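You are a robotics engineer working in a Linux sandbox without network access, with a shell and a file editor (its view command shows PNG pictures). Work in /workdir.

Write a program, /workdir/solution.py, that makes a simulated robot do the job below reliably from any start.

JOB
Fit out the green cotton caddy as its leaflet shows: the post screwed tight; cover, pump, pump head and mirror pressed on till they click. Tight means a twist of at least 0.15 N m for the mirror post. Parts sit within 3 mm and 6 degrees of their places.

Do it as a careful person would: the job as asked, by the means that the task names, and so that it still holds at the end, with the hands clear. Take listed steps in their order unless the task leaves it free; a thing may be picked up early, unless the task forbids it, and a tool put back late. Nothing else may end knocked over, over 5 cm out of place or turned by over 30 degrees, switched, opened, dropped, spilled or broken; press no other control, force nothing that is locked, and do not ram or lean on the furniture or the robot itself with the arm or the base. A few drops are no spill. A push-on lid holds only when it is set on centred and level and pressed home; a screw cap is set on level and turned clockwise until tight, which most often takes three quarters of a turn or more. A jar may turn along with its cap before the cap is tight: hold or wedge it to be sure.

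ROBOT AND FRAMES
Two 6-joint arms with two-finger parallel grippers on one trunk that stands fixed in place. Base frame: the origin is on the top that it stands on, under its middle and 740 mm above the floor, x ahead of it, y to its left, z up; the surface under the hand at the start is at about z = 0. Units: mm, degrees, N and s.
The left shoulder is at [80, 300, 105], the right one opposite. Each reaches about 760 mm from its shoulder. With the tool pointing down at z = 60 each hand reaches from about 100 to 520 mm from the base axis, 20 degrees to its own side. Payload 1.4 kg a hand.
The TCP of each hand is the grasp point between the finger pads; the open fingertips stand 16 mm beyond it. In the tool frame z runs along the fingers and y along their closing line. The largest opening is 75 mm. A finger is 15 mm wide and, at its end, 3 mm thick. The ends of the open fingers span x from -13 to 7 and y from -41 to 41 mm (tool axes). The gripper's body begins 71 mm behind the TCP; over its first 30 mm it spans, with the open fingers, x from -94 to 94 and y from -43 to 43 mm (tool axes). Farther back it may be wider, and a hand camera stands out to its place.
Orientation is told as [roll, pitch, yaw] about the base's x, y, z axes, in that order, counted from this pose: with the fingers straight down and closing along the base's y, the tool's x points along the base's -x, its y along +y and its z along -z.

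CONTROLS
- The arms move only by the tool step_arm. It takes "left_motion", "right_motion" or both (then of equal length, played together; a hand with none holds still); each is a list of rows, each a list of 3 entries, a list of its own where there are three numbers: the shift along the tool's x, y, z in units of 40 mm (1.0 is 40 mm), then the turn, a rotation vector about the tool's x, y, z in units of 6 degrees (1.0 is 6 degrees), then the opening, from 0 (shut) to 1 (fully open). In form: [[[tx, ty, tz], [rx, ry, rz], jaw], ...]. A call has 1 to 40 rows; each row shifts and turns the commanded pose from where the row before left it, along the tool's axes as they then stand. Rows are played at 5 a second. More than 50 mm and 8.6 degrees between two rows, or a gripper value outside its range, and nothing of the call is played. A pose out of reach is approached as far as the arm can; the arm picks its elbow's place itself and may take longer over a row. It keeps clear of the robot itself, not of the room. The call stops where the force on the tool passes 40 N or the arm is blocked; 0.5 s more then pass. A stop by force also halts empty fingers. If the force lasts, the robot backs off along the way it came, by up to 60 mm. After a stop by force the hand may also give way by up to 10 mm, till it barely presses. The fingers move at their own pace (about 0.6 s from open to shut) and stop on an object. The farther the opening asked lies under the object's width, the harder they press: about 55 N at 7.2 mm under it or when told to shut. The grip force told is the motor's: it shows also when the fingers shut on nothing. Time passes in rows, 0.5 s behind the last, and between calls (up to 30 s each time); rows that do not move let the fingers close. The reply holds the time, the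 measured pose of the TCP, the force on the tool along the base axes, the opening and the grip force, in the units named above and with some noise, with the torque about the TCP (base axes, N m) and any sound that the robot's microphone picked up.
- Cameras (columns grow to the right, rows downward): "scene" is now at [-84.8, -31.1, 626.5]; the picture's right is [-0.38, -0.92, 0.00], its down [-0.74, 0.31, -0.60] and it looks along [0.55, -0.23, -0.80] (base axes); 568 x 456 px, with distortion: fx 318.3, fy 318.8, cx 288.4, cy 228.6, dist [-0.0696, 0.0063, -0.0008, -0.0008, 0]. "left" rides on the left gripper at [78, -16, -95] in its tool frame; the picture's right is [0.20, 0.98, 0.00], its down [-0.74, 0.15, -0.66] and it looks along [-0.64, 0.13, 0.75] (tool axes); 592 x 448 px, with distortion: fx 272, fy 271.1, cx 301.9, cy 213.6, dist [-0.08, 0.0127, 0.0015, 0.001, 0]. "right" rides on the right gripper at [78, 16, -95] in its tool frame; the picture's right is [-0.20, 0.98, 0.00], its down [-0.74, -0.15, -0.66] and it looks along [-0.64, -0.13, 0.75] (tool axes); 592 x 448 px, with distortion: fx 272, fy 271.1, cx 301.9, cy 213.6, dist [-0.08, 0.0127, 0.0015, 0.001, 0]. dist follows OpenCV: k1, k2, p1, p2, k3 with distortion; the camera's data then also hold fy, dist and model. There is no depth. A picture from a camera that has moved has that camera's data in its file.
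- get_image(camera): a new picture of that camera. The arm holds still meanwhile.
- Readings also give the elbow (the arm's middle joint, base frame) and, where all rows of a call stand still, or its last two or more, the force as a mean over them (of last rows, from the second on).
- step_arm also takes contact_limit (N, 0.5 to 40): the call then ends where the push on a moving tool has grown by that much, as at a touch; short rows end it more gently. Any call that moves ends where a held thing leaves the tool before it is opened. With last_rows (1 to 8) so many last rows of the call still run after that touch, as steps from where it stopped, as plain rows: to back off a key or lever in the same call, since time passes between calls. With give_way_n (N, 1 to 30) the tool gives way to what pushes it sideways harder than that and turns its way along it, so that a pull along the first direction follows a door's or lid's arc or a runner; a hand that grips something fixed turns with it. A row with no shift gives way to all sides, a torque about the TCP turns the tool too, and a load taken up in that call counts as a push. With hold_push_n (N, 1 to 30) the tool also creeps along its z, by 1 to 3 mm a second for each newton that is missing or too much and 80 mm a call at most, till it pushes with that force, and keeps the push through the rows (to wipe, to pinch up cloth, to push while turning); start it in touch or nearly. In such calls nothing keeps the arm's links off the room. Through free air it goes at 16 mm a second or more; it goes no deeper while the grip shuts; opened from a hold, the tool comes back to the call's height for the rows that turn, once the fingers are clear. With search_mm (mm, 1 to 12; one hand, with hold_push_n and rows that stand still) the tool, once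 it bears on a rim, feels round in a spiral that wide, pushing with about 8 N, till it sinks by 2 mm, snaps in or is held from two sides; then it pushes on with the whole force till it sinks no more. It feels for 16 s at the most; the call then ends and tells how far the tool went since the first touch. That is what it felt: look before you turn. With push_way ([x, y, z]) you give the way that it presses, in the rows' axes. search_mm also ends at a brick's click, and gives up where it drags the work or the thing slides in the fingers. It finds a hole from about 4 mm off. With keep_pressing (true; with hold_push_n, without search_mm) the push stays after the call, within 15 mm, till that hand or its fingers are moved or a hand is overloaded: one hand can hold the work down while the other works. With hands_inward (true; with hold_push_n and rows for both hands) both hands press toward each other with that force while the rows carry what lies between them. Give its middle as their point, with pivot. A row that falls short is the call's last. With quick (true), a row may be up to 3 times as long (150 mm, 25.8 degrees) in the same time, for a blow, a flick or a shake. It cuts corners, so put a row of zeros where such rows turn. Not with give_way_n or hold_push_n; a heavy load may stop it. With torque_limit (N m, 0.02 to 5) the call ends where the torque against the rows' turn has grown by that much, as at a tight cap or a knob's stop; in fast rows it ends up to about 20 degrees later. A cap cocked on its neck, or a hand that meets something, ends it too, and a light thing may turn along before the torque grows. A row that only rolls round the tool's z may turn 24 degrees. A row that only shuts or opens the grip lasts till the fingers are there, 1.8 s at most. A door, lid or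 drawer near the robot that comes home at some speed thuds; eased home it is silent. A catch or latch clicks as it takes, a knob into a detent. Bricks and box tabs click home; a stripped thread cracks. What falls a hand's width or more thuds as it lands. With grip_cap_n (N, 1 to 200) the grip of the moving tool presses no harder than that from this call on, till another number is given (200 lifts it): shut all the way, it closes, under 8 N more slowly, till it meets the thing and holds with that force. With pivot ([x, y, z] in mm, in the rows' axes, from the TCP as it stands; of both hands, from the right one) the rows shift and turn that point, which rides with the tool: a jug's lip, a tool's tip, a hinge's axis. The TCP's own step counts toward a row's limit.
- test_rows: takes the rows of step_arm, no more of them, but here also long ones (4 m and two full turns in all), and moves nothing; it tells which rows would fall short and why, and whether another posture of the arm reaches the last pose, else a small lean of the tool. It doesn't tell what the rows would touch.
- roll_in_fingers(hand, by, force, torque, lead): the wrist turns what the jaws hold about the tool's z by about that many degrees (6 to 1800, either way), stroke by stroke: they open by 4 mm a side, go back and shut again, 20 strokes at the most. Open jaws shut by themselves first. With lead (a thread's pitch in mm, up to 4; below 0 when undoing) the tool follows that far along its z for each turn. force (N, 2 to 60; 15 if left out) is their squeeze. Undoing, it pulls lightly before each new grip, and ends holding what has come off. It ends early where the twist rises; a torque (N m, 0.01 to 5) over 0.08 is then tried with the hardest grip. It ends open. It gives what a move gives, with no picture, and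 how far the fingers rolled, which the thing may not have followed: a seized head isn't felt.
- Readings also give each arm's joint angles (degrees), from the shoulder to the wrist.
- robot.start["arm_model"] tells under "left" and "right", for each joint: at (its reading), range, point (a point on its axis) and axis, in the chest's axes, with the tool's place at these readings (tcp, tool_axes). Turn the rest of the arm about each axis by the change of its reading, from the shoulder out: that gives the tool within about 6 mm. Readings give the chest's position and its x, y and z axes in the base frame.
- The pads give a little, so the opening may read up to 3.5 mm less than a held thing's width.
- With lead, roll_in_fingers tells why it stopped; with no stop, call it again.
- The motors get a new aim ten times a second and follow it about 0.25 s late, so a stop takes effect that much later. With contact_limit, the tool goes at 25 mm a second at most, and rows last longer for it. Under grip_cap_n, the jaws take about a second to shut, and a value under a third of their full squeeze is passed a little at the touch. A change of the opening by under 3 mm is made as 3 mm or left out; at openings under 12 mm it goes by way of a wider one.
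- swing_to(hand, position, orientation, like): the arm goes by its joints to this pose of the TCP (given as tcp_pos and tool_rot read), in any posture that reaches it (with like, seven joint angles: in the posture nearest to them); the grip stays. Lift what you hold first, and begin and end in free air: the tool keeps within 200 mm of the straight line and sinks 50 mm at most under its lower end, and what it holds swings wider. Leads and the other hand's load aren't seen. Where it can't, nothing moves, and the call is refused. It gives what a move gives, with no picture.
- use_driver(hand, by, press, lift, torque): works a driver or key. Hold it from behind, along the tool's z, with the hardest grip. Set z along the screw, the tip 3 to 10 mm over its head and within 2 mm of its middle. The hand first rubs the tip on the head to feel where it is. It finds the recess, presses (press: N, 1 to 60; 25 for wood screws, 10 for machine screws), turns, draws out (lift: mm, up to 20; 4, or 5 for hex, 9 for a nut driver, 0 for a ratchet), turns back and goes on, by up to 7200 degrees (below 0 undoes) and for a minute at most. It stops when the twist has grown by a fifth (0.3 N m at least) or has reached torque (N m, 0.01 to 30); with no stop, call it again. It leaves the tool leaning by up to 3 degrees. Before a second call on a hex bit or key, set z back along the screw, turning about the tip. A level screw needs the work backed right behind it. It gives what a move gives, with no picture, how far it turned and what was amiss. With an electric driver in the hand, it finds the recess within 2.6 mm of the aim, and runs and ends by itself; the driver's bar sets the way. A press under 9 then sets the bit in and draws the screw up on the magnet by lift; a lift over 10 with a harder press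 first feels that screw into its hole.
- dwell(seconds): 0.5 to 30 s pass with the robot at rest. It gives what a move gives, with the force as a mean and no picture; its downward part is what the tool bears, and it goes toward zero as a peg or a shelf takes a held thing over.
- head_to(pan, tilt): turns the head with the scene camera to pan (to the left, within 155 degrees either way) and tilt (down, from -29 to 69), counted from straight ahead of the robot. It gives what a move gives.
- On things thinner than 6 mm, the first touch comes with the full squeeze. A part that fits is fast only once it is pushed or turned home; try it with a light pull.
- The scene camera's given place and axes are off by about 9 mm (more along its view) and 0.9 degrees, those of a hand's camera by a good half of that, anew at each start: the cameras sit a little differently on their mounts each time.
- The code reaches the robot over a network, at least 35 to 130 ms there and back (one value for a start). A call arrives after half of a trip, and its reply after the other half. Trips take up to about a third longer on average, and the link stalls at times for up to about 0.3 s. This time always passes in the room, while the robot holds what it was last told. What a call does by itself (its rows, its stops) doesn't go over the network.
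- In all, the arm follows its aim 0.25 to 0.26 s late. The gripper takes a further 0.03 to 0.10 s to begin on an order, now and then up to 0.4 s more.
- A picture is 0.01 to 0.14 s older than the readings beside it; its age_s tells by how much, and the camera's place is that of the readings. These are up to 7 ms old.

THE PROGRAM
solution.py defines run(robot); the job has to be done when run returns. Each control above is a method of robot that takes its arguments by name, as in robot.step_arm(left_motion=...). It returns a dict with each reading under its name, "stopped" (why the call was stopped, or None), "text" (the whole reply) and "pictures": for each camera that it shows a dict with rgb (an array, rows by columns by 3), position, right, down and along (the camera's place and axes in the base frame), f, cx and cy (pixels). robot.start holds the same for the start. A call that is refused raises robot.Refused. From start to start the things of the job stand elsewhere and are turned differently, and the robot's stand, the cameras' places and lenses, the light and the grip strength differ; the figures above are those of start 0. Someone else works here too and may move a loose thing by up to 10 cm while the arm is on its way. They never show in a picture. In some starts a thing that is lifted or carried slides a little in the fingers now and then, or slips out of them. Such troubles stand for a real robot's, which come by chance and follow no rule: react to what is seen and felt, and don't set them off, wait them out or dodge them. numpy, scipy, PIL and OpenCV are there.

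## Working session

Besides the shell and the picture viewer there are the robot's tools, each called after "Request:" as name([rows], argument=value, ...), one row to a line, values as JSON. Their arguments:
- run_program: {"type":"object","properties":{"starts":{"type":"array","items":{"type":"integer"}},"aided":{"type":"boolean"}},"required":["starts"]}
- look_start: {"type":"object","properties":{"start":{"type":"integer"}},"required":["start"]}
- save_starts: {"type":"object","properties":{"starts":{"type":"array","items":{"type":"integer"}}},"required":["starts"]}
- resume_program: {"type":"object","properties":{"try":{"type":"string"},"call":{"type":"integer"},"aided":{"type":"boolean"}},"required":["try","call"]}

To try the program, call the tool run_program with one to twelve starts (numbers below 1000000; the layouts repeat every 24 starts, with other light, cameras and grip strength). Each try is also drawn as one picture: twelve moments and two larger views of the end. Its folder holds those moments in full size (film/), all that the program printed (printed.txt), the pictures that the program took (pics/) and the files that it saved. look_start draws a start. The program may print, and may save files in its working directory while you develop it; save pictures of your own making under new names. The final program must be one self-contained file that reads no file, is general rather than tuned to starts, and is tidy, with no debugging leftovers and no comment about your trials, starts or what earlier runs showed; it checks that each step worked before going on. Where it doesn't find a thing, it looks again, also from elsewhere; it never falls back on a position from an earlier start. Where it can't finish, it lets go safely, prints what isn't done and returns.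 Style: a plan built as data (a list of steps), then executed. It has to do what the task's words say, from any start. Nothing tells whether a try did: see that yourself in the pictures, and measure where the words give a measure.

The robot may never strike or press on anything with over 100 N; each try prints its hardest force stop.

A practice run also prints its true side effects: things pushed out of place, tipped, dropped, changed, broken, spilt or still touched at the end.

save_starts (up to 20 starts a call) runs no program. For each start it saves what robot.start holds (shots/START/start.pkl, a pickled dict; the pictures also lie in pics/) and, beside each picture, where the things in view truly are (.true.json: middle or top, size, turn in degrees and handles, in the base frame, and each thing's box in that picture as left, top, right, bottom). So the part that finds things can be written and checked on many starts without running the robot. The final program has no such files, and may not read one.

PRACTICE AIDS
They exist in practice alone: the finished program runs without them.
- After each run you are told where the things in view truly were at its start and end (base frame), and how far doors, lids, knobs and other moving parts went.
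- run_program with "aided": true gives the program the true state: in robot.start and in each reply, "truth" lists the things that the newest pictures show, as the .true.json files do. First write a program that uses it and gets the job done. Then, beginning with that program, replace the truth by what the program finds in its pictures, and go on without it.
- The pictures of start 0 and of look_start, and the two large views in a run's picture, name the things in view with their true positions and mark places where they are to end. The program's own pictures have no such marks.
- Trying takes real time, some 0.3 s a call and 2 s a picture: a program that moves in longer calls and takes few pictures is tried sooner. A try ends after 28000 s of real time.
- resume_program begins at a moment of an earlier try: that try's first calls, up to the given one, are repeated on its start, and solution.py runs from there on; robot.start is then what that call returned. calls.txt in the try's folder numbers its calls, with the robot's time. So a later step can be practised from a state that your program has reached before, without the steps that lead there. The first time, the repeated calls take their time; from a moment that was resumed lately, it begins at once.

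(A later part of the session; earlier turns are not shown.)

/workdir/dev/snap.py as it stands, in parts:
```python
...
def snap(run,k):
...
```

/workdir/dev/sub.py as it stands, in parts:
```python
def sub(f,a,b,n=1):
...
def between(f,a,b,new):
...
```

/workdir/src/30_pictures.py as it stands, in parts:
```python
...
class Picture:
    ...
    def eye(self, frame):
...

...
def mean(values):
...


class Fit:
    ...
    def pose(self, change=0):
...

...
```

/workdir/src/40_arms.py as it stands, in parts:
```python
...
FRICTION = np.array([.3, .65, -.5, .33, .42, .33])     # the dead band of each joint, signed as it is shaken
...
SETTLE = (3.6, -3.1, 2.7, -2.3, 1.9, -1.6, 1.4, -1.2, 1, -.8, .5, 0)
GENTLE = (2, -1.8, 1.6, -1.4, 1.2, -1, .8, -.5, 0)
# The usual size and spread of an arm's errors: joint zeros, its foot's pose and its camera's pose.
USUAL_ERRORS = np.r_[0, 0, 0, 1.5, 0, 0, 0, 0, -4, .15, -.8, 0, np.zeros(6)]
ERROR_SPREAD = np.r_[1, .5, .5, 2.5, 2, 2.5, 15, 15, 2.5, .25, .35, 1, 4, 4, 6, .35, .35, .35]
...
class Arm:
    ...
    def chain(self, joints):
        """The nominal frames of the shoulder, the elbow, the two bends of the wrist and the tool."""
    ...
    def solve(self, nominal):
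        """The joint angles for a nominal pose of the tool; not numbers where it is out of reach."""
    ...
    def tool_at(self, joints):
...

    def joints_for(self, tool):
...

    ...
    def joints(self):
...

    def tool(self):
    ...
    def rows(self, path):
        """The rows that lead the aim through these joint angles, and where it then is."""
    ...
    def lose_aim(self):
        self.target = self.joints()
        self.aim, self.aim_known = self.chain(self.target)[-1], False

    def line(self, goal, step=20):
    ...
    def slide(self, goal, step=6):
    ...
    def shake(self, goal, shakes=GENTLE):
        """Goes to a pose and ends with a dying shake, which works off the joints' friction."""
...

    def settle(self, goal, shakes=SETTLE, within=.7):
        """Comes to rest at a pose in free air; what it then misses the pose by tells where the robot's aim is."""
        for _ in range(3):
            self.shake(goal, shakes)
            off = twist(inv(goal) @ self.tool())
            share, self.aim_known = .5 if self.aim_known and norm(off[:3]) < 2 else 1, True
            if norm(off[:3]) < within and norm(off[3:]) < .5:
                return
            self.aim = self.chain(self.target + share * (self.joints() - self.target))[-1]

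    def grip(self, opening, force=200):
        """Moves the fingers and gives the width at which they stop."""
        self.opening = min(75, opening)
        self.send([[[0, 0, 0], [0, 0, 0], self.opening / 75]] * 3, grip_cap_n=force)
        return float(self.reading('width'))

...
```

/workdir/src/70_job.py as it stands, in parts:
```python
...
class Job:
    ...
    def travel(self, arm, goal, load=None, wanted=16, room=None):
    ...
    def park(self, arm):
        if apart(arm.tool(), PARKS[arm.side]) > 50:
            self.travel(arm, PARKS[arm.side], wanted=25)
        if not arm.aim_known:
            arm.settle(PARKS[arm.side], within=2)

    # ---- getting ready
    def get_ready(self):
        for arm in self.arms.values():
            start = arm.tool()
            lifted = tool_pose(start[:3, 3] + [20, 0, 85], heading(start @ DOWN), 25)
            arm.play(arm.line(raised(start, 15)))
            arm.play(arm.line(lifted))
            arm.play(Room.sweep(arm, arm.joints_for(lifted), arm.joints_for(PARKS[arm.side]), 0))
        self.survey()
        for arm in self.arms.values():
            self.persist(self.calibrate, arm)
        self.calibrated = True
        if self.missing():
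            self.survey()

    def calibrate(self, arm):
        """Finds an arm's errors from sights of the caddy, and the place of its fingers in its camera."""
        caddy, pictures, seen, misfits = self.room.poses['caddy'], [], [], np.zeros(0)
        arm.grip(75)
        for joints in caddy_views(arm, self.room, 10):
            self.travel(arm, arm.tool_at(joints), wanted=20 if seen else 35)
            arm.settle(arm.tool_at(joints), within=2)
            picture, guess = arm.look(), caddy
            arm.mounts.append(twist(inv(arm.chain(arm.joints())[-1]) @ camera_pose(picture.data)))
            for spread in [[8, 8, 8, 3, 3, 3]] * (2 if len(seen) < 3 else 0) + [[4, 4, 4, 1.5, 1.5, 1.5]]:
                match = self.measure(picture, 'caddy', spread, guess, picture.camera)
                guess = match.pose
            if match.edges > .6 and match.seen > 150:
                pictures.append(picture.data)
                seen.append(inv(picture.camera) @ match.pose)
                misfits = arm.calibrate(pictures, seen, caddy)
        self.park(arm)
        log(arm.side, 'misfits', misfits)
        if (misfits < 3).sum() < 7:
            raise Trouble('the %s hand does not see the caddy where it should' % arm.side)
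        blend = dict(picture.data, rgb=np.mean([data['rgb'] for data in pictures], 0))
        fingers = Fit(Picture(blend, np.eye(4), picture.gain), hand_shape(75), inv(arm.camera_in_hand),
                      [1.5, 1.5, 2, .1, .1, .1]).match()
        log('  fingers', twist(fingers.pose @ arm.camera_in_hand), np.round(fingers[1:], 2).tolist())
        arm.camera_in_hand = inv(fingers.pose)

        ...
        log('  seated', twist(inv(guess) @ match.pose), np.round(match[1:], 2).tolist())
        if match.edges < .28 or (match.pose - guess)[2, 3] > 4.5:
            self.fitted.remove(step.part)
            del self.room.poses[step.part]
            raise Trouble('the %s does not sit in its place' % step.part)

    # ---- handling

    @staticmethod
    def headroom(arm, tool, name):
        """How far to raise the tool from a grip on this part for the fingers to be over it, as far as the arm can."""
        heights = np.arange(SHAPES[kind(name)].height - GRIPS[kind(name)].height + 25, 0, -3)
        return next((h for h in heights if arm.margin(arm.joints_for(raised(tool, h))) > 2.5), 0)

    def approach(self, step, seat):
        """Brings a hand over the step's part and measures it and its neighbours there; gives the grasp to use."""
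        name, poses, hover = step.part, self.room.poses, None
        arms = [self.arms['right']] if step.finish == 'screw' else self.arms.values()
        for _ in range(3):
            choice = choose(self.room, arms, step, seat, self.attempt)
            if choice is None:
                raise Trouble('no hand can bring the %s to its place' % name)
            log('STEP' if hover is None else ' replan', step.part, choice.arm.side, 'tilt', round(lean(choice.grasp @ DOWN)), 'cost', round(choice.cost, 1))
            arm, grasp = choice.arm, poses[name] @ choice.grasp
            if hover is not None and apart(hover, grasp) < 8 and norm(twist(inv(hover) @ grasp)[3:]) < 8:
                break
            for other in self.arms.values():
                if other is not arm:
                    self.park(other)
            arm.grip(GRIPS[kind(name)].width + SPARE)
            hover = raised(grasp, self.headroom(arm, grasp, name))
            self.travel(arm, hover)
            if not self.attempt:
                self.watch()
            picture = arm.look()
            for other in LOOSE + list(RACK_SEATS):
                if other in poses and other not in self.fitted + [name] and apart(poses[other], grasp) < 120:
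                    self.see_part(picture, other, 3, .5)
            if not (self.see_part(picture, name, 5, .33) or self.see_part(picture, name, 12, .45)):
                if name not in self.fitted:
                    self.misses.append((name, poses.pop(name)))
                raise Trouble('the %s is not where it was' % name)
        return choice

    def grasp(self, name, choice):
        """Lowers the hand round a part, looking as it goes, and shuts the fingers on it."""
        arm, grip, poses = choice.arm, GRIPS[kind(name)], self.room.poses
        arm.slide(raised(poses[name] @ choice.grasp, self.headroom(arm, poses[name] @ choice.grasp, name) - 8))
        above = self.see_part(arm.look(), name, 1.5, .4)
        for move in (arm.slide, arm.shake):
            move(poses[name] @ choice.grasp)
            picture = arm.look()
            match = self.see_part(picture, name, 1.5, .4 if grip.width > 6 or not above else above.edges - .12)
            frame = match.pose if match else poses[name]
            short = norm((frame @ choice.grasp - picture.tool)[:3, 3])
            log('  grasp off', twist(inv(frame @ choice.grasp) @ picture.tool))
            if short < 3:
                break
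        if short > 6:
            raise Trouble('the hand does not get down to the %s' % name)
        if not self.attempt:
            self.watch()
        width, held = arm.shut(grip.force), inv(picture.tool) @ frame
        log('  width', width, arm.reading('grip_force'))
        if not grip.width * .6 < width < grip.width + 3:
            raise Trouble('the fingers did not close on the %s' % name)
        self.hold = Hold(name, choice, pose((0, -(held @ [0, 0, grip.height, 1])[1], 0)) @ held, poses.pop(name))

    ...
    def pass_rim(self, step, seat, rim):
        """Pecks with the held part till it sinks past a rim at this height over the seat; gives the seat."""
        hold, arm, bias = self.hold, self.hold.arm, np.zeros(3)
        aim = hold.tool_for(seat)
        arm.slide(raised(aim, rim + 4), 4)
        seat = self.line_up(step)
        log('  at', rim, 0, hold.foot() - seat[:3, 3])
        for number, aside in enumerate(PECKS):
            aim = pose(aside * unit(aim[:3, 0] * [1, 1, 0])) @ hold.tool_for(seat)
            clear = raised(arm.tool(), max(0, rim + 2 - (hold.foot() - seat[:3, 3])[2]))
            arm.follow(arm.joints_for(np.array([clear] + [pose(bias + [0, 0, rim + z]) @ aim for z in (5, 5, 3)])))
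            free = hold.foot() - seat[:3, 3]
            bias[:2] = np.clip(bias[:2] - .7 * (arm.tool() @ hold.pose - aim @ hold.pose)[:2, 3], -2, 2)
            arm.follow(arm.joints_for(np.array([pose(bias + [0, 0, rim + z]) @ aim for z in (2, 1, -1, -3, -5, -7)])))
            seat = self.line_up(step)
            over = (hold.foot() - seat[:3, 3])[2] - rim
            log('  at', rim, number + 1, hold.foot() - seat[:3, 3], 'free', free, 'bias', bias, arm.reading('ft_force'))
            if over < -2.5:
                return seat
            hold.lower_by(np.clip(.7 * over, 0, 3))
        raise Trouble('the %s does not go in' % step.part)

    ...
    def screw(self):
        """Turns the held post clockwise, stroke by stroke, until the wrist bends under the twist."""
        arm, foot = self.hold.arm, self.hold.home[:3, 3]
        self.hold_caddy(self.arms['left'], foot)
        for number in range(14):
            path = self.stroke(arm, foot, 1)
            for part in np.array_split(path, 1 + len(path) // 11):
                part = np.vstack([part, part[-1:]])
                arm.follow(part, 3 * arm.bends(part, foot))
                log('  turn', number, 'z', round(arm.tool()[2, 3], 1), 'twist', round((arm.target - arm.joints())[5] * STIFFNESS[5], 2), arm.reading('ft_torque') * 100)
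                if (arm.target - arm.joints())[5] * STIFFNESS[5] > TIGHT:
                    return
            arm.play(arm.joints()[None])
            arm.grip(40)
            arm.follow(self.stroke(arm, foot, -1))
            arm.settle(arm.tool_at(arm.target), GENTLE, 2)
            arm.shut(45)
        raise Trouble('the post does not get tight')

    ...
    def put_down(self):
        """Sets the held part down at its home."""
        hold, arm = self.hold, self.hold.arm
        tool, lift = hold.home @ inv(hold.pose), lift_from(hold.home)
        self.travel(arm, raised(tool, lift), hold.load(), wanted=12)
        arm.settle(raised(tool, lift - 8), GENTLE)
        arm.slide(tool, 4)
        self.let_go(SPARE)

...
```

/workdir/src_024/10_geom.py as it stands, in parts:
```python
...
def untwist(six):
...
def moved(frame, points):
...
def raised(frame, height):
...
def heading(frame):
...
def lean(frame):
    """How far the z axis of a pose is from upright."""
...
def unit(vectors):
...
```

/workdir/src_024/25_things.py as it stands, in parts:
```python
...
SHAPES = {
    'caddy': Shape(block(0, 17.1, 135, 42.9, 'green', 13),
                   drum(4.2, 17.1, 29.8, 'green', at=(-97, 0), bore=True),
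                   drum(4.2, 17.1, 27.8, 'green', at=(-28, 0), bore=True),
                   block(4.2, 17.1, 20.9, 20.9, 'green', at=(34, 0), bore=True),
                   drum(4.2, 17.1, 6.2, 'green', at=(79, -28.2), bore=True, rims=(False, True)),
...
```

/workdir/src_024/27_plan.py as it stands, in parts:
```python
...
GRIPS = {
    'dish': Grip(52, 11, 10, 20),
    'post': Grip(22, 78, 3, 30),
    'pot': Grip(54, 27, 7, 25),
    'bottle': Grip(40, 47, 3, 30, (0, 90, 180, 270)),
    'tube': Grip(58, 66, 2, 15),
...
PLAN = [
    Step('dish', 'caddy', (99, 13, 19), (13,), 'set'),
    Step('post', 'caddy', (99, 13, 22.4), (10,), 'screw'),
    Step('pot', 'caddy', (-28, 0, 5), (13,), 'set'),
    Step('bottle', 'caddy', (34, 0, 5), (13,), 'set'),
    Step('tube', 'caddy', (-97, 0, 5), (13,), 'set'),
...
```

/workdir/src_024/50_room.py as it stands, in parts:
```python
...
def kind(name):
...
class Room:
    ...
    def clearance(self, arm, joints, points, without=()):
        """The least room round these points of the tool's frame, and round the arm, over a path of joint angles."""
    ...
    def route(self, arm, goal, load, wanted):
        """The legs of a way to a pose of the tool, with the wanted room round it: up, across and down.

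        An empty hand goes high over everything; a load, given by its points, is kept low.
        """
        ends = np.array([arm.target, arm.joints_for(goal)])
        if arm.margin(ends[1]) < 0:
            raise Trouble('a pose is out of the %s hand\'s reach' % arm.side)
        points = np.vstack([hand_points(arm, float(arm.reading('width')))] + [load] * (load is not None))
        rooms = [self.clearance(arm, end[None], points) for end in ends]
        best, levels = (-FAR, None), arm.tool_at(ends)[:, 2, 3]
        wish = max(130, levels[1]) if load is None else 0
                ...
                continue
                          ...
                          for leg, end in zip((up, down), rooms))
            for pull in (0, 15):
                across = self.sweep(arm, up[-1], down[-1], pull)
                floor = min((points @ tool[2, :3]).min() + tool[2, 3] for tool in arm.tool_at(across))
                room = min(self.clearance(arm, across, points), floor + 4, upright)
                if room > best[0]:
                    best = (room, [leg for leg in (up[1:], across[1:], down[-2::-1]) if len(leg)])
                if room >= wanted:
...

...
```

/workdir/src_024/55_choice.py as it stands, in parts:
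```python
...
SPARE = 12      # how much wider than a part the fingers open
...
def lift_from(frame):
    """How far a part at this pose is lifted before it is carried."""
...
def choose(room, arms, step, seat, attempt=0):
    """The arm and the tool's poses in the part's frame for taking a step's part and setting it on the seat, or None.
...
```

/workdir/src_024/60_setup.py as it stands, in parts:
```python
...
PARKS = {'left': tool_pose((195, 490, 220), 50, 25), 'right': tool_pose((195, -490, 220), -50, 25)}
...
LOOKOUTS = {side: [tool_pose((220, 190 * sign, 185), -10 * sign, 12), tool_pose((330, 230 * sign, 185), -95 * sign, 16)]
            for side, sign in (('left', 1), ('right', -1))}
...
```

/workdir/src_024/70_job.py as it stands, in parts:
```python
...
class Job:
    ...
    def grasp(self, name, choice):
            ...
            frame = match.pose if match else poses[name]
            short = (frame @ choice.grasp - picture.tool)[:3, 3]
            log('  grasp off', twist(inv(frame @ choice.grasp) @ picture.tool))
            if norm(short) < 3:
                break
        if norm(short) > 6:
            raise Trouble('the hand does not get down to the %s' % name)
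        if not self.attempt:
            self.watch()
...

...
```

```bash
cd /workdir; cat dev/a1.py dev/dims.py dev/build.sh dev/sub.py; grep -n -A12 "STEP spatula" runs/025_start48/out.txt | head -16| cut -c1-200; grep "  at 15" runs/025_start48/out.txt | tail -16 | cut -c1-150
```

```text
from snap import *
def analyse(run,side):
    L,room,arms,S=snap(run,0);A=arms[side];D=np.eye(4);rows=[];byn={}
    for c in L['calls']:
        if c['name']!='step_arm' or side+'_motion' not in c['k']:continue
        if c['rd'].get('stopped') or 'out of reach' in c['rd']['text']:break
        for r in c['k'][side+'_motion']:D=D@pose(np.array(r[0])*40,np.array(r[1])*6)
        A.reply=c['rd'];q=A.joints();m=c['k'][side+'_motion'];shaken=len(m)>=9 and np.dot(m[-2][1],m[-3][1])<0 and np.dot(m[-4][1],m[-3][1])<0
        rows.append((c['n'],D.copy(),q,shaken,len(m)));byn[c['n']]=D.copy()
    R=[r for r in rows if r[3]];Ds=np.array([r[1] for r in R]);Q=np.array([r[2] for r in R])
    C0=A.chain(Q[0])[-1]@inv(Ds[0])
    f=lambda x:((A.solve(untwist(x)@C0@Ds)-Q)/abs(FRICTION)).ravel()
    x=least_squares(f,np.zeros(6),loss='soft_l1',f_scale=.3).x;C=untwist(x)@C0
    print(run,side,len(R),'C0',C[:3,3],twist(C@DOWN)[3:],'res',(A.solve(C@Ds)-Q).std(0))
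    out=[]
    for k in (0,2,12):
        if k in L['snaps']:
            _,room,arms,S=snap(run,k);ns=[n for n in byn if n<=S['n']]
            if S['n']>rows[-1][0]+150:continue
            E=C@byn[max(ns)]@inv(arms[side].aim);out.append('%d: at caddy %s rot %s'%(k,moved(E,room.poses['caddy'][:3,3])-room.poses['caddy'][:3,3],twist(E)[3:]))
    print('    ',' | '.join(out))
    return [(r[0],(A.chain(r[2])[-1]-C@r[1])[:3,3],A.chain(r[2])[-1][:3,3]) for r in R]
np.set_printoptions(precision=1)
for run,side in (('025_start48','right'),('025_start43','left'),('025_start43','right'),('025_start41','left'),('025_start41','right'),('025_start39','right')):
    o=analyse(run,side)
    if run+side in('025_start48right','025_start43left'):
        for r in o:print(r)
DIM=dict(
 caddy=dict(H=17.1,W=43.,rc=13.,wh=16.3,fl=4.,tx=-97.,tr=29.8,px=-28.,pr=27.8,bx=34.,bw=20.8,hx=79.2,hy=-28.,hr=6.05,lx=114.2,lw=7.,lh=2.3,sx=99.5,sy=14.,sr=3.,sz=32.),
 dish=dict(r=26.,h=13.,ri=23.,fl=3.,hr=3.6),
 post=dict(fr=12.,fz=12.,sr=4.8,k0=68.,k1=87.,kr=11.,pr=3.,h=97.),
 bottle=dict(w=20.,rc=2.,z=58.,nr=10.5,h=69.,hr=5.),
 pot=dict(r=27.,z=30.,sr=24.5,h=40.,ri=22.),
 tube=dict(r=29.,h=78.,ri=27.,fl=3.),
 pads=dict(r=25.,h=30.),
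 bundle=dict(r=19.5,br=20.5,b0=18.,b1=54.,h=72.),
 pump=dict(tr=2.,c0=40.,c1=54.,cr=14.5,nr=6.,n1=59.,sr=3.5,h=69.),
 cover=dict(r=27.,h=54.),
 head=dict(nr=8.5,z=10.,r=17.,h=21.),
 lid=dict(pr=26.,z0=7.,z1=13.,r=29.,kr=9.,h=28.),
 spatula=dict(w=6.2,t=1.6,z0=58.,z1=66.,z2=80.,pw=9.,tw=5.,h=88.),
 brush=dict(r=5.5,f0=60.,f1=76.,fr=6.5,r1=7.,zm=96.,rm=11.5,z2=103.,r2=9.5,r3=5.,h=107.),
 mirror=dict(sr=7.,z=17.,c=48.,r=32.,t=4.5,g=28.5),
)
def make(n,d):
    class D:pass
    g=D();g.__dict__.update(d);NO=(False,False)
    if n=='caddy':return Shape(block(0,g.H,135,g.W,'green',g.rc),drum(g.fl,g.H,g.tr,'green',at=(g.tx,0),bore=True),drum(g.fl,g.H,g.pr,'green',at=(g.px,0),bore=True),block(g.fl,g.H,g.bw,g.bw,'green',at=(g.bx,0),bore=True),
        drum(g.fl,g.H,g.hr,'green',at=(g.hx,g.hy),bore=True,rims=(False,True)),block(g.fl,g.H,g.lw,g.lh,'green',at=(g.lx,g.hy),bore=True,rims=(False,True)),drum(g.H,g.sz,g.sr,'brass',at=(g.sx,g.sy)))
    if n=='dish':return Shape(drum(0,g.h,g.r,'pink'),drum(g.fl,g.h,g.ri,'pink',bore=True))
    if n=='post':return Shape(drum(0,g.fz,g.fr,'brass'),drum(g.fz,g.k0,g.sr,'brass'),drum(g.k0,g.k1,g.kr,'brass'),drum(g.k1,g.h,g.pr,'brass'))
    if n=='bottle':return Shape(block(0,g.z,g.w,g.w,'amber',g.rc),drum(g.z,g.h,g.nr,'amber'),drum(g.z,g.h,g.hr,'amber',bore=True,rims=(False,True)))
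    if n=='pot':return Shape(drum(0,g.z,g.r,'wood'),drum(g.z,g.h,g.sr,'wood'),drum(3,g.h,g.ri,'wood',bore=True))
    if n=='tube':return Shape(drum(0,g.h,g.r,'clear'))
    if n=='pads':return Shape(drum(0,g.h,g.r,'cotton'))
    if n=='bundle':return Shape(drum(0,g.b0,g.r,'cotton',rims=(True,False)),drum(g.b0,g.b1,g.br,'blue'),drum(g.b1,g.h,g.r,'cotton',rims=(False,True)))
    if n=='pump':return Shape(drum(0,g.c0,g.tr,'white'),drum(g.c0,g.c1,g.cr,'white'),drum(g.c1,g.n1,g.nr,'white'),drum(g.n1,g.h,g.sr,'white'))
    if n=='cover':return Shape(drum(0,g.h,g.r,'clear'))
    if n=='head':return Shape(drum(0,g.z,g.nr,'black'),drum(g.z,g.h,g.r,'black'))
    if n=='lid':return Shape(drum(0,g.z0,g.pr,'wood'),drum(g.z0,g.z1,g.r,'wood'),drum(g.z1,g.h,g.kr,'wood'))
    if n=='spatula':
        c=[(z,w,g.t,.5,0,0) for z,w in((0,g.w),(g.z0,g.w),(g.z1,g.pw),(g.z2,g.pw),(g.h,g.tw))]
        return Shape(*[Solid(a,b,'orange',rims=(a is c[0],b is c[-1])) for a,b in zip(c,c[1:])])
    if n=='brush':return Shape(drum(0,g.f0,g.r,'purple'),drum(g.f0,g.f1,g.fr,'brass'),drum(g.f1,g.zm,g.r1,'tan',g.rm,rims=NO),drum(g.zm,g.z2,g.rm,'tan',g.r2,rims=NO),drum(g.z2,g.h,g.r2,'tan',g.r3,rims=NO))
    if n=='mirror':
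        F=pose((0,0,g.c))@spin(0,90)
        return Shape(drum(0,g.z,g.sr,'black',rims=(True,False)),drum(-g.t,g.t,g.r,'black',frame=F),drum(-g.t-.5,g.t+.5,g.g,'glass',frame=F))
NAMES={'caddy base':'caddy','ring dish':'dish','pad tube':'tube','bud pot':'pot','toner bottle':'bottle','cotton pad stack':'pads','cotton bud bundle':'bundle','tube lid':'lid','face brush':'brush','cream spatula':'spatula','mirror post':'post','toner pump':'pump','bud cover':'cover','pump head':'head','swivel mirror':'mirror'}
def true_poses(truth):
    o=[]
    for t in truth:
        if t['name'] in NAMES:
            n=NAMES[t['name']];o.append((n,pose((*t['centre'][:2],t['foot_top_z'][0]),(0,0,t['yaw']))))
    return o
#!/bin/bash
# build.sh [extra dev file]: solution.py = sources (+ hooks + the dev file)
cd /workdir
if [ -z "$1" ]; then cat src/*.py > solution.py; else
 { cat src/*.py; echo; echo 'true_run=globals().get("run")'; sed -n '/^NAMES=/,$p' dev/dims.py; cat dev/hooks.py "$@"; } > solution.py; fi
python -c "import ast;ast.parse(open('solution.py').read())"
def sub(f,a,b,n=1):
    f='/workdir/'+f;s=open(f).read(); assert a in s,(f,a); open(f,'w').write(s.replace(a,b,n))
def between(f,a,b,new):
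    f='/workdir/'+f;s=open(f).read();i=s.index(a);j=s.index(b,i) if b else len(s);open(f,'w').write(s[:i]+new+s[j:])
391:[588 1029] STEP spatula right tilt 10 cost 3.1
392-[596 1042]   part brush [ 3.8 -0.8 -0.  -1.2 -2.9  0. ] [0.6, 0.92, 0.23, 94.0, 0.75]
393-[596 1042]   part mirror [-2.  -3.4  0.   0.   0.  -0.1] [0.53, 0.23, 0.36, 129.0, 0.62]
394-[596 1042]   part spatula [ 1.8 -2.1  0.  -0.3  1.2 -0.7] [0.84, 0.97, 0.01, 58.0, 0.59]
395-[596 1042]  replan spatula right tilt 10 cost 3.1
396-[598 1045]   part spatula [ 0.1  0.2 -0.   0.2  0.1 -0. ] [0.81, 0.97, 0.01, 63.0, 0.61]
397-[600 1047]   part spatula [-0.1 -0.1 -0.  -0.3 -0.1  0.3] [0.55, 0.88, 0.0, 47.0, 0.38]
398-[600 1047]   grasp off [ 3.7 -1.6 -0.1 -0.2  0.3 -0.2]
399-[602 1050]   part spatula [ 0.2 -0.9  0.1  0.4  0.1 -0.1] [0.54, 0.9, 0.0, 49.0, 0.39]
400-[602 1050]   grasp off [ 3.4 -1.2 -1.2 -0.3  0.5 -0.2]
401-[605 1054]   width 3.2 28.3
402-[607 1055]   held [ 0.6  0.2  0.1  0.2 -0.9 -0.4] [0.77, 0.81] wide [ 1.9 -0.   0.1 -0.5 -4.4  0.2] 0.76 3.2
403-[611 1064]   held [ 0.5  0.2  0.1  0.1 -2.5 -0.2] [0.64, 0.63] wide [ 0.7  0.2 -0.   0.1 -2.5 -0.1] 0.64 3.2
--
458:[675 1154] STEP spatula right tilt 15 cost 3.5
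459-[679 1162]   part brush [ 0.3  0.  -0.   0.1 -0.2 -0. ] [0.61, 0.93, 0.1, 100.0, 0.76]
[616 1069]   at 15 1 [-3.   0.1 15.5] free [-3.8 -2.3 20.2] bias [2.  1.6 0. ] [2.5 0.9 9.3]
[619 1073]   at 15 2 [-1.8  1.1 15.3] free [-2.2 -1.2 21.6] bias [2. 2. 0.] [ 2.8 -0.5  7.6]
[622 1077]   at 15 3 [-4.3 -2.3 15. ] free [-1.6  1.3 20.6] bias [2.  1.1 0. ] [1.3 1.1 8.6]
[625 1080]   at 15 4 [-3.5 -2.1 15.2] free [-1.4 -0.8 21.6] bias [2.  1.2 0. ] [1.4 0.  9.9]
[628 1084]   at 15 5 [-2.   2.9 14.9] free [-1.4  1.4 19.8] bias [2.  0.6 0. ] [1.  0.7 8.8]
[631 1088]   at 15 6 [-2.6 -1.3 15.2] free [-3.1  1.4 20.3] bias [ 2.  -0.3  0. ] [0.1 1.6 9.4]
[634 1092]   at 15 7 [-3.4 -2.7 15.2] free [-2.6 -2.1 20.2] bias [2.  0.2 0. ] [ 2.5 -0.6  9. ]
[637 1096]   at 15 8 [-2.6  0.6 14.8] free [-1.5  0.1 20.3] bias [2.  1.1 0. ] [2.3 0.8 8.3]
[640 1100]   at 15 9 [-2.9 -1.1 15.3] free [-2.4 -2.2 19.4] bias [2. 2. 0.] [ 2.9 -0.3  9.4]
[643 1104]   at 15 10 [-4.4  0.4 15. ] free [-4.7  0.  19.7] bias [2.  1.5 0. ] [2.  2.3 9.2]
[646 1107]   at 15 11 [-3.7  0.  15.2] free [-2.3  0.5 19.8] bias [2.  1.7 0. ] [ 1.5 -0.3 10. ]
[649 1111]   at 15 12 [-3.7 -2.6 15. ] free [-4.8 -2.8 17.5] bias [2. 2. 0.] [1.  0.5 8. ]
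[652 1115]   at 15 13 [-1.8  2.6 14.8] free [-3.4  2.5 18.1] bias [2.  1.7 0. ] [ 2.4  0.2 10.5]
[655 1119]   at 15 14 [-3.1 -0.8 15. ] free [-3.   1.6 19.1] bias [2.  0.6 0. ] [-0.4  1.4  9.4]
[658 1123]   at 15 15 [-3.  -1.3 15.1] free [-4.5 -1.7 18.8] bias [2.  0.8 0. ] [2.6 0.1 9.6]
[661 1126]   at 15 16 [-3.3 -1.5 14.7] free [-1.9  1.4 18.7] bias [2.  0.8 0. ] [0.8 0.1 9. ]
```

```bash
cd /workdir/dev; cat > a2.py <<'E'
from snap import *
np.set_printoptions(precision=2)
def analyse(run,side):
    L,room,arms,S=snap(run,0);A=arms[side];D=np.eye(4);rows=[]
    for c in L['calls']:
        if c['name']!='step_arm' or side+'_motion' not in c['k']:continue
        if c['rd'].get('stopped') or 'out of reach' in c['rd']['text']:break
        for r in c['k'][side+'_motion']:D=D@pose(np.array(r[0])*40,np.array(r[1])*6)
        A.reply=c['rd'];q=A.joints();m=c['k'][side+'_motion'];shaken=len(m)>=9 and np.dot(m[-2][1],m[-3][1])<0 and np.dot(m[-4][1],m[-3][1])<0
        if shaken:rows.append((c['n'],D.copy(),q,c['n']<=S['n'],len(m)))
    R=[r for r in rows if r[3]];Ds=np.array([r[1] for r in R]);Q=np.array([r[2] for r in R])
    C0=A.chain(Q[0])[-1]@inv(Ds[0])
    f=lambda x:((A.solve(untwist(x)@C0@Ds)-Q)/abs(FRICTION)).ravel()
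    x=least_squares(f,np.zeros(6)).x;C=untwist(x)@C0
    G=[r for r in rows if not r[3]];e=np.array([A.solve(C@r[1])-r[2] for r in G]).reshape(-1,6)
    print(run,side,len(R),'res',(A.solve(C@Ds)-Q).std(0),'gentle',len(G),e.mean(0),e.std(0))
for s in (36,37,39,40,41,42,43,48):
  for side in('left','right'):analyse('025_start%d'%s,side)
E
python a2.py 2>&1 | grep -v -i warn
```

```text
  print(run,side,len(R),'res',(A.solve(C@Ds)-Q).std(0),'gentle',len(G),e.mean(0),e.std(0))
  ret = um.true_divide(
  ret = _var(a, axis=axis, dtype=dtype, out=out, ddof=ddof,
  arrmean = um.true_divide(arrmean, div, out=arrmean,
  ret = um.true_divide(
025_start36 left 11 res [0.11 0.13 0.23 0.16 0.11 0.14] gentle 1 [ 0.09 -0.34 -0.23  0.07 -0.16 -0.23] [0. 0. 0. 0. 0. 0.]
025_start36 right 10 res [0.08 0.09 0.14 0.13 0.12 0.09] gentle 12 [-0.17 -0.12 -0.11  0.13  0.04 -0.24] [0.15 0.15 0.26 0.22 0.09 0.17]
025_start37 left 11 res [0.1  0.13 0.15 0.12 0.09 0.12] gentle 1 [-0.07 -0.38  0.34 -0.18 -0.07  0.04] [0. 0. 0. 0. 0. 0.]
025_start37 right 14 res [0.09 0.11 0.16 0.13 0.08 0.09] gentle 8 [ 0.24 -0.6   0.82 -0.27  0.14  0.3 ] [0.17 0.27 0.41 0.1  0.13 0.21]
025_start39 left 11 res [0.07 0.1  0.16 0.14 0.09 0.12] gentle 1 [-0.06  0.19 -0.61 -0.03 -0.13 -0.  ] [0. 0. 0. 0. 0. 0.]
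025_start39 right 11 res [0.09 0.11 0.13 0.04 0.08 0.11] gentle 11 [ 0.35 -0.04  0.14 -0.1   0.15  0.25] [0.13 0.32 0.4  0.18 0.09 0.15]
025_start40 left 12 res [0.09 0.15 0.32 0.2  0.06 0.09] gentle 0 [nan nan nan nan nan nan] [nan nan nan nan nan nan]
025_start40 right 10 res [0.07 0.11 0.11 0.1  0.09 0.15] gentle 12 [ 0.17  0.34 -0.24 -0.24  0.15  0.28] [0.2  0.24 0.22 0.19 0.11 0.18]
025_start41 left 13 res [0.13 0.17 0.25 0.18 0.12 0.16] gentle 0 [nan nan nan nan nan nan] [nan nan nan nan nan nan]
025_start41 right 10 res [0.15 0.11 0.13 0.11 0.1  0.21] gentle 7 [-0.15 -0.06 -0.42  0.14  0.08 -0.12] [0.09 0.05 0.11 0.05 0.09 0.11]
025_start42 left 12 res [0.09 0.2  0.29 0.2  0.13 0.14] gentle 0 [nan nan nan nan nan nan] [nan nan nan nan nan nan]
025_start42 right 15 res [0.1  0.14 0.2  0.15 0.12 0.11] gentle 11 [-0.37  0.31 -0.66  0.29  0.03 -0.51] [0.28 0.18 0.55 0.22 0.07 0.21]
025_start43 left 10 res [0.09 0.07 0.1  0.1  0.07 0.12] gentle 4 [ 0.08  0.   -0.19 -0.13  0.03  0.03] [0.08 0.22 0.34 0.19 0.06 0.06]
025_start43 right 10 res [0.09 0.08 0.08 0.09 0.12 0.11] gentle 8 [ 0.24  0.16  0.32 -0.45  0.09  0.26] [0.12 0.12 0.14 0.07 0.11 0.13]
025_start48 left 11 res [0.12 0.19 0.31 0.21 0.07 0.18] gentle 0 [nan nan nan nan nan nan] [nan nan nan nan nan nan]
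025_start48 right 13 res [0.12 0.12 0.2  0.12 0.12 0.16] gentle 18 [ 0.29  0.22 -0.47 -0.12  0.17  0.29] [0.3  0.31 0.55 0.33 0.17 0.31]
```

```bash
cd /workdir; grep -h TROUBLE runs/02[45]_*/out.txt | sed 's/^\[[0-9 ]*\] //' | sort | uniq -c | sort -rn | head -30; grep -B7 "does not get down" runs/02[45]_*/out.txt | grep -E "STEP|replan|grasp off|TROUBLE|SAYS" | cut -c6-170
```

```text
      6 TROUBLE the table is not in the picture
      5 TROUBLE the fingers did not close on the spatula
      4 TROUBLE the left arm was stopped on its way
      3 TROUBLE the fingers did not close on the tube
      3 TROUBLE the bottle is not where it was
      3 TROUBLE the bottle is not to be seen
      2 TROUBLE the tube is not where it was
      2 TROUBLE the lid has been moved
      2 TROUBLE the hand does not get down to the bundle
      2 TROUBLE the cover has been moved
      2 TROUBLE the bottle has been moved
      1 TROUBLE the spatula does not go in
      1 TROUBLE the right arm was stopped on its way
      1 TROUBLE the pads 1 has been moved
      1 TROUBLE the hand does not get down to the pads 2
024_start24/out.txt-[384 713]  replan bundle right tilt 15 cost 3.4
024_start24/out.txt-[388 718]   grasp off [ 1.4  0.7  3.5 -0.   0.6  0. ]
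024_start24/out.txt-[390 719]   grasp off [-3.5  0.5 -7.  -0.  -0.2 -0.1]
024_start24/out.txt:[390 719] TROUBLE the hand does not get down to the bundle
024_start29/out.txt-[371 723]  replan pads 2 right tilt 15 cost 6.1
024_start29/out.txt-[375 732]   grasp off [ 3.2 -0.3  2.1 -0.   0.6  0.1]
024_start29/out.txt-[377 733]   grasp off [-4.7 -1.6 -5.2  0.3 -0.5  0.1]
024_start29/out.txt:[377 733] TROUBLE the hand does not get down to the pads 2
025_start43/out.txt-[376 705]  replan bundle left tilt 10 cost 2.9
025_start43/out.txt-[380 710]   grasp off [ 1.9 -0.2  2.9 -0.1  0.4  0. ]
025_start43/out.txt-[382 713]   grasp off [ 3.7  0.3  5.2 -0.1  0.8  0.1]
025_start43/out.txt:[382 713] TROUBLE the hand does not get down to the bundle
```

View /workdir/runs/025_start34/film.png

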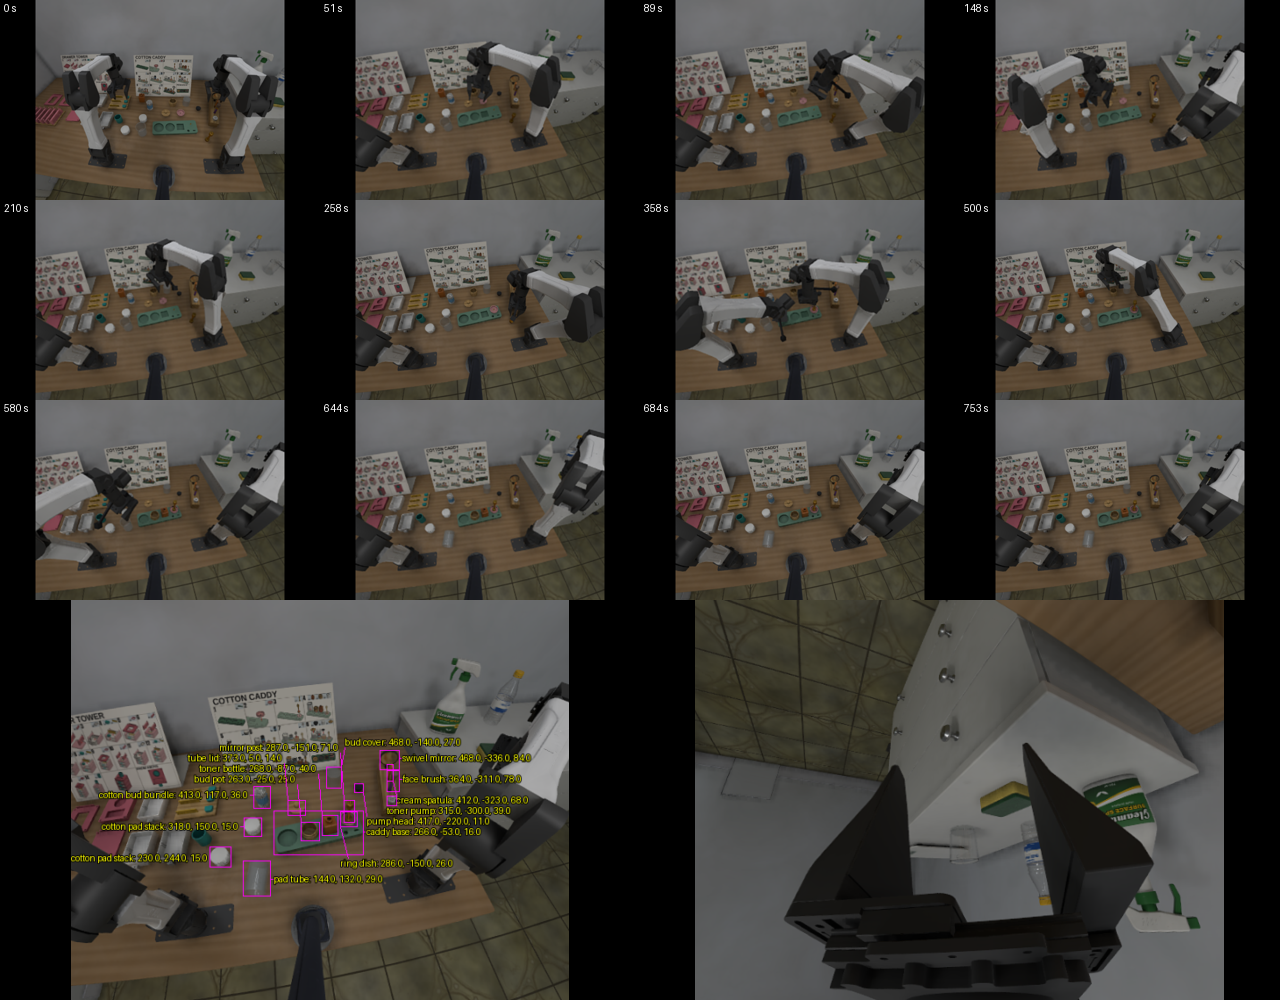

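```bash
cd /workdir; cp -r src src_025; cat > /tmp/e.py <<'E'
exec(open('/workdir/dev/sub.py').read())
f='src/40_arms.py'
sub(f,"""GENTLE = (2, -1.8, 1.6, -1.4, 1.2, -1, .8, -.5, 0)
""","""GENTLE = (2, -1.8, 1.6, -1.4, 1.2, -1, .8, -.5, 0)
AIM_DOUBT = np.diag([20., 20, 20, 2, 2, 2]) ** 2       # the covariance of the robot's aim when it is not known
""")
sub(f,"""        self.target = self.joints()
        self.aim, self.aim_known = self.chain(self.target)[-1], False
""","""        self.target = self.joints()
        self.aim, self.doubt = self.chain(self.target)[-1], AIM_DOUBT
""")
between(f,"    def settle(self","    def grip(self",'''    def aim_rates(self):
        """How the joints move with each of the six ways in which the robot's aim may be off."""
        return (self.solve(np.array([untwist(way) for way in np.eye(6) * .01]) @ self.aim) - self.solve(self.aim)).T * 100

    def unsure(self):
        """Whether the robot's aim is too poorly known for fine work at the present pose."""
        rates = self.aim_rates()
        return (np.diag(rates @ self.doubt @ rates.T) > (FRICTION / 3) ** 2).any()

    def settle(self, goal):
        """Comes to rest at a pose in free air; what it then misses the pose by tells where the robot's aim is."""
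        for _ in range(3):
            self.shake(goal, SETTLE)
            miss, rates = self.joints() - self.target, self.aim_rates()
            if (abs(miss / FRICTION) > 2.5).any():
                self.doubt = AIM_DOUBT
            gain = self.doubt @ rates.T @ inv(rates @ self.doubt @ rates.T + np.diag(FRICTION / 3) ** 2)
            self.aim, self.doubt = untwist(gain @ miss) @ self.aim, self.doubt - gain @ rates @ self.doubt
            if (abs(miss / FRICTION) < 1.5).all():
                return

''')
f='src/70_job.py'
sub(f,"""        if not arm.aim_known:
            arm.settle(PARKS[arm.side], within=2)
""","""        if arm.unsure():
            arm.settle(PARKS[arm.side])
""")
sub(f,"arm.settle(arm.tool_at(joints), within=2)","arm.settle(arm.tool_at(joints))")
sub(f,"arm.settle(arm.tool_at(arm.target), GENTLE, 2)","arm.shake(arm.tool_at(arm.target))")
sub(f,"arm.settle(raised(tool, lift - 8), GENTLE)","arm.shake(raised(tool, lift - 8))")
sub(f,"[:2, 3], -2, 2)","[:2, 3], -5, 5)")
sub(f,"""        for move in (arm.slide, arm.shake):
            move(poses[name] @ choice.grasp)
""","""        for _ in range(3):
            arm.slide(pose(bias) @ poses[name] @ choice.grasp)
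""")
sub(f,"""        arm, grip, poses = choice.arm, GRIPS[kind(name)], self.room.poses
        arm.slide(raised""","""        arm, grip, poses, bias = choice.arm, GRIPS[kind(name)], self.room.poses, np.zeros(3)
        arm.slide(raised""")
sub(f,"""            short = norm((frame @ choice.grasp - picture.tool)[:3, 3])
""","""            short = (frame @ choice.grasp - picture.tool)[:3, 3]
""")
sub(f,"""            if short < 3:
                break
        if short > 6:
""","""            if norm(short) < 3:
                break
            bias = np.clip(bias + .7 * short, -4, 4)
        if norm(short) > 6:
""")
E
python /tmp/e.py; grep -n "aim_known\|settle(" src/*.py
```

```text
src/40_arms.py:252:    def settle(self, goal):
src/70_job.py:56:            arm.settle(PARKS[arm.side])
src/70_job.py:80:            arm.settle(arm.tool_at(joints))
```

```bash
cd /workdir; cat > /tmp/e.py <<'E'
exec(open('/workdir/dev/sub.py').read())
f='src/40_arms.py'
sub(f,"self.aim, self.doubt = self.chain(self.target)[-1], AIM_DOUBT","self.aim, self.doubt, self.rests = self.chain(self.target)[-1], AIM_DOUBT, 0")
between(f,"    def aim_rates(self","    def grip(self",'''    def settle(self, goal):
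        """Comes to rest at a pose in free air; what it then misses the pose by tells where the robot's aim is."""
        for _ in range(3):
            self.shake(goal, SETTLE)
            miss = self.joints() - self.target
            if (abs(miss / FRICTION) > 2.5).any():
                self.doubt, self.rests = AIM_DOUBT, 0
            rates = (self.solve(np.array([untwist(way / 100) for way in np.eye(6)]) @ self.aim) - self.target).T * 100
            gain = self.doubt @ rates.T @ inv(rates @ self.doubt @ rates.T + np.diag(FRICTION / 3) ** 2)
            self.aim, self.doubt = untwist(gain @ miss) @ self.aim, self.doubt - gain @ rates @ self.doubt
            if (abs(miss / FRICTION) < 1.5).all():
                break
        self.rests += 1

''')
f='src/70_job.py'
sub(f,"""        if arm.unsure():
            arm.settle(PARKS[arm.side])
""","""        if not arm.rests:
            arm.settle(PARKS[arm.side])
""")
sub(f,"""                    self.park(other)
            arm.grip(GRIPS[kind(name)].width + SPARE)
""","""                    self.park(other)
            for lookout in LOOKOUTS[arm.side] if arm.rests < 3 else ():
                self.travel(arm, lookout, wanted=40)
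                arm.settle(lookout)
            arm.grip(GRIPS[kind(name)].width + SPARE)
""")
f='src/50_room.py'
sub(f,"""            for pull in (0, 15):
                across = self.sweep(arm, up[-1], down[-1], pull)
                floor = min((points @ tool[2, :3]).min() + tool[2, 3] for tool in arm.tool_at(across))
                room = min(self.clearance(arm, across, points), floor + 4, upright)
                if room > best[0]:
""","""            for across in self.crossings(arm, up[-1], down[-1], load is not None) if upright > best[0] else ():
                floor = min((points @ tool[2, :3]).min() + tool[2, 3] for tool in arm.tool_at(across))
                room = min(self.clearance(arm, across, points), floor + 4, upright)
                if room > best[0]:
""")
between(f,"    @staticmethod\n    def sweep(",None,'''    @staticmethod
    def sweep(arm, start, end, step=25, pull=0):
        """Joint angles from start to end; pull draws the arm in and up on the way."""
        ends = arm.tool_at(np.array([start, end]))
        count = 2 + int(max(norm(ends[1, :3, 3] - ends[0, :3, 3]) / step, abs(end - start).max() * 4 / step))
        share = np.linspace(0, 1, count)[:, None]
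        return start + share * (end - start) + np.sin(np.pi * share) * [0, -pull, .6 * pull, 0, 0, 0]

    def crossings(self, arm, start, end, loaded):
        """Ways from start to end, as joint angles. A load goes slowly, and round things rather than over them."""
        step = 12 if loaded else 25
        tools = arm.tool_at(self.sweep(arm, start, end, step))
        share, way = np.linspace(0, 1, len(tools))[:, None], tools[-1, :3, 3] - tools[0, :3, 3]
        aside = np.sin(np.pi * share) * unit(np.cross(way, [0, 0, 1]))
        for bow in (0, 35, -35, 70, -70, 110, -110) if loaded else ():
            tools[:, :3, 3] = tools[0, :3, 3] + share * way + bow * aside
            yield arm.joints_for(tools)
        for pull in (0, 15):
            yield self.sweep(arm, start, end, step, pull)


''')
sub('src/70_job.py',"arm.joints_for(PARKS[arm.side]), 0))","arm.joints_for(PARKS[arm.side])))")
E
python /tmp/e.py; cat > dev/r2.py <<'E'
from snap import *
import collections
H=collections.defaultdict(list);T=[]
for run in sys.argv[1:]:
  for k,st in enumerate(PLAN):
    try:L,room,arms,S=snap(run,k)
    except KeyError:continue
    if st.part not in room.poses:continue
    seat=pose(moved(room.poses[st.host],st.seat),(0,0,heading(room.poses['caddy'])))
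    c=choose(room,[arms['right']] if st.finish=='screw' else arms.values(),st,seat)
    if c is None:continue
    F=room.poses.pop(st.part);A=c.arm;A.reply={A.side+'_width':GRIPS[kind(st.part)].width}
    A.target=A.joints_for(raised(F@c.grasp,lift_from(F)));load=moved(inv(c.grasp),SHAPES[kind(st.part)].hull)
    t=time.time()
    try:legs=room.route(A,raised(seat@c.release,st.rims[0]+16),load,12)
    except Trouble as e:print(run,st.part,e);continue
    T.append(time.time()-t);P=A.tool_at(np.vstack(legs))@inv(c.grasp)
    H[st.part].append((round(np.mean(P[:,2,3])),round(P[:,2,3].max()),round(max(lean(p) for p in P)),len(P)))
for n,h in H.items():print(n,h)
print('time',np.mean(T),max(T))
E
cd dev; python r2.py 024_start24 024_start25 024_start26 024_start27 024_start28 024_start33 025_start38 025_start34
```

```text
dish [(52, 58, 6, 11), (54, 63, 6, 14), (41, 48, 0, 12), (35, 48, 0, 10), (35, 48, 0, 10), (42, 48, 0, 15), (35, 48, 0, 11), (35, 48, 0, 10)]
post [(35, 48, 0, 21), (35, 48, 0, 17), (35, 48, 0, 23), (35, 48, 0, 22), (35, 48, 0, 23), (35, 48, 0, 22), (35, 48, 0, 22), (35, 48, 0, 35)]
pot [(33, 36, 0, 13), (53, 66, 6, 11), (57, 74, 6, 14), (27, 34, 0, 20), (27, 34, 0, 16), (33, 37, 0, 14), (30, 34, 0, 16), (73, 97, 6, 18)]
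bottle [(91, 121, 2, 35), (93, 125, 5, 32), (90, 120, 5, 31), (98, 129, 6, 36), (80, 104, 5, 29), (102, 142, 3, 33), (81, 104, 6, 32), (49, 50, 1, 32)]
tube [(28, 34, 0, 9), (28, 34, 0, 9), (47, 57, 6, 11), (43, 51, 6, 11), (28, 34, 0, 9), (28, 34, 0, 12), (28, 34, 0, 9)]
pads 1 [(96, 122, 6, 20), (96, 121, 6, 18), (82, 112, 6, 19), (81, 102, 6, 21), (81, 107, 6, 17), (106, 129, 6, 19)]
pads 2 [(96, 128, 6, 25), (100, 121, 6, 16), (108, 132, 6, 25), (76, 106, 6, 17), (87, 107, 6, 19), (98, 125, 6, 18)]
bundle [(48, 61, 0, 26), (52, 63, 0, 17), (48, 61, 0, 22), (44, 61, 0, 23), (45, 61, 0, 21), (56, 67, 0, 20)]
pump [(87, 90, 0, 20), (95, 103, 6, 31), (87, 90, 5, 27), (87, 90, 1, 26), (74, 90, 0, 19), (87, 90, 1, 26)]
cover [(91, 107, 6, 21), (77, 97, 0, 19), (93, 113, 6, 20), (94, 113, 6, 24), (95, 115, 6, 20), (92, 109, 6, 18)]
head [(66, 109, 0, 23), (66, 109, 0, 25), (72, 109, 0, 13), (66, 109, 0, 25), (66, 109, 0, 24), (72, 109, 0, 18)]
lid [(101, 124, 6, 14), (99, 123, 6, 14), (97, 118, 6, 13), (88, 106, 6, 20), (90, 109, 6, 14), (102, 126, 6, 13)]
spatula [(121, 147, 14, 27), (54, 57, 1, 18), (52, 56, 2, 19), (110, 124, 1, 27), (111, 124, 6, 29), (55, 66, 5, 16)]
brush [(74, 79, 1, 22), (100, 109, 4, 26), (99, 109, 0, 25), (100, 109, 0, 27), (100, 109, 4, 26), (100, 109, 4, 26)]
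mirror [(101, 135, 0, 22), (102, 135, 0, 18), (101, 135, 0, 20), (101, 135, 1, 20), (101, 135, 1, 24), (102, 135, 0, 17)]
time 0.43180510251208987 2.0672054290771484
```

```bash
cd /workdir; cat > /tmp/e.py <<'E'
exec(open('/workdir/dev/sub.py').read())
f='src/50_room.py'
between(f,"    def crossings(",None,'''    def crossings(self, arm, start, end, loaded):
        """Ways from start to end, as joint angles. A load goes slowly, and round things rather than over them."""
        if not loaded:
            return [self.sweep(arm, start, end, pull=pull) for pull in (0, 15)]
        ways = [self.sweep(arm, start, end, 12)]
        tools, share = arm.tool_at(ways[0]), np.linspace(0, 1, len(ways[0]))[:, None]
        first, line = tools[0, :3, 3].copy(), (tools[-1] - tools[0])[:3, 3]
        for bow in (0, 30, -30, 60, -60, 90, -90, 120, -120):
            tools[:, :3, 3] = first + share * line + bow * np.sin(np.pi * share) * unit(np.cross(line, [0, 0, 1]))
            ways.append(arm.joints_for(tools))
        return ways


''')
E
python /tmp/e.py; cd dev; python r2.py 024_start24 024_start25 024_start26 024_start27 024_start28 024_start33 025_start38 025_start34
```

```text
dish [(45, 49, 0, 12), (44, 48, 0, 15), (41, 48, 0, 12), (38, 48, 0, 10), (35, 48, 0, 10), (42, 48, 0, 15), (40, 48, 0, 11), (39, 48, 0, 10)]
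post [(43, 50, 0, 21), (35, 48, 0, 17), (35, 48, 0, 23), (35, 48, 0, 22), (35, 48, 0, 23), (35, 48, 0, 22), (35, 48, 0, 22), (38, 48, 0, 35)]
pot [(33, 36, 0, 13), (36, 38, 0, 13), (38, 40, 0, 16), (34, 38, 0, 20), (32, 35, 0, 16), (33, 37, 0, 14), (30, 34, 0, 16), (42, 46, 0, 22)]
bottle [(63, 67, 3, 37), (66, 71, 2, 34), (27, 34, 1, 28), (62, 65, 0, 36), (62, 65, 1, 31), (85, 106, 4, 34), (62, 65, 0, 34), (62, 65, 1, 34)]
tube [(28, 34, 0, 9), (28, 34, 0, 9), (28, 34, 0, 11), (35, 35, 0, 13), (28, 34, 0, 9), (28, 34, 0, 12), (28, 34, 0, 9)]
pads 1 [(78, 99, 0, 22), (78, 99, 0, 20), (83, 100, 0, 19), (84, 99, 0, 23), (78, 99, 0, 19), (83, 99, 4, 21)]
pads 2 [(80, 100, 0, 25), (86, 99, 2, 19), (85, 99, 0, 25), (80, 99, 0, 18), (78, 99, 0, 21), (78, 99, 0, 20)]
bundle [(41, 61, 0, 23), (52, 63, 0, 17), (48, 61, 0, 22), (44, 61, 0, 23), (45, 61, 0, 21), (56, 67, 0, 20)]
pump [(74, 90, 0, 18), (129, 137, 14, 36), (87, 90, 5, 27), (87, 90, 1, 26), (74, 90, 0, 19), (87, 90, 1, 26)]
cover [(78, 97, 0, 22), (77, 97, 0, 19), (85, 97, 0, 23), (81, 97, 0, 26), (85, 97, 0, 23), (81, 97, 0, 20)]
head [(80, 109, 0, 23), (78, 109, 0, 25), (72, 109, 0, 13), (71, 109, 0, 25), (73, 109, 0, 24), (72, 109, 0, 18)]
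lid [(82, 99, 0, 16), (82, 99, 0, 16), (71, 99, 0, 13), (85, 99, 0, 23), (82, 99, 0, 16), (82, 99, 0, 15)]
spatula [(121, 147, 14, 27), (54, 57, 1, 18), (52, 56, 2, 19), (111, 127, 1, 27), (115, 131, 6, 29), (53, 56, 1, 17)]
brush [(74, 79, 1, 22), (100, 109, 4, 26), (62, 64, 0, 21), (100, 109, 0, 27), (100, 109, 4, 26), (100, 109, 4, 26)]
mirror [(112, 135, 0, 22), (102, 135, 0, 18), (101, 135, 0, 20), (101, 135, 1, 20), (106, 135, 1, 24), (102, 135, 0, 17)]
time 0.6283764959585787 2.9956367015838623
```

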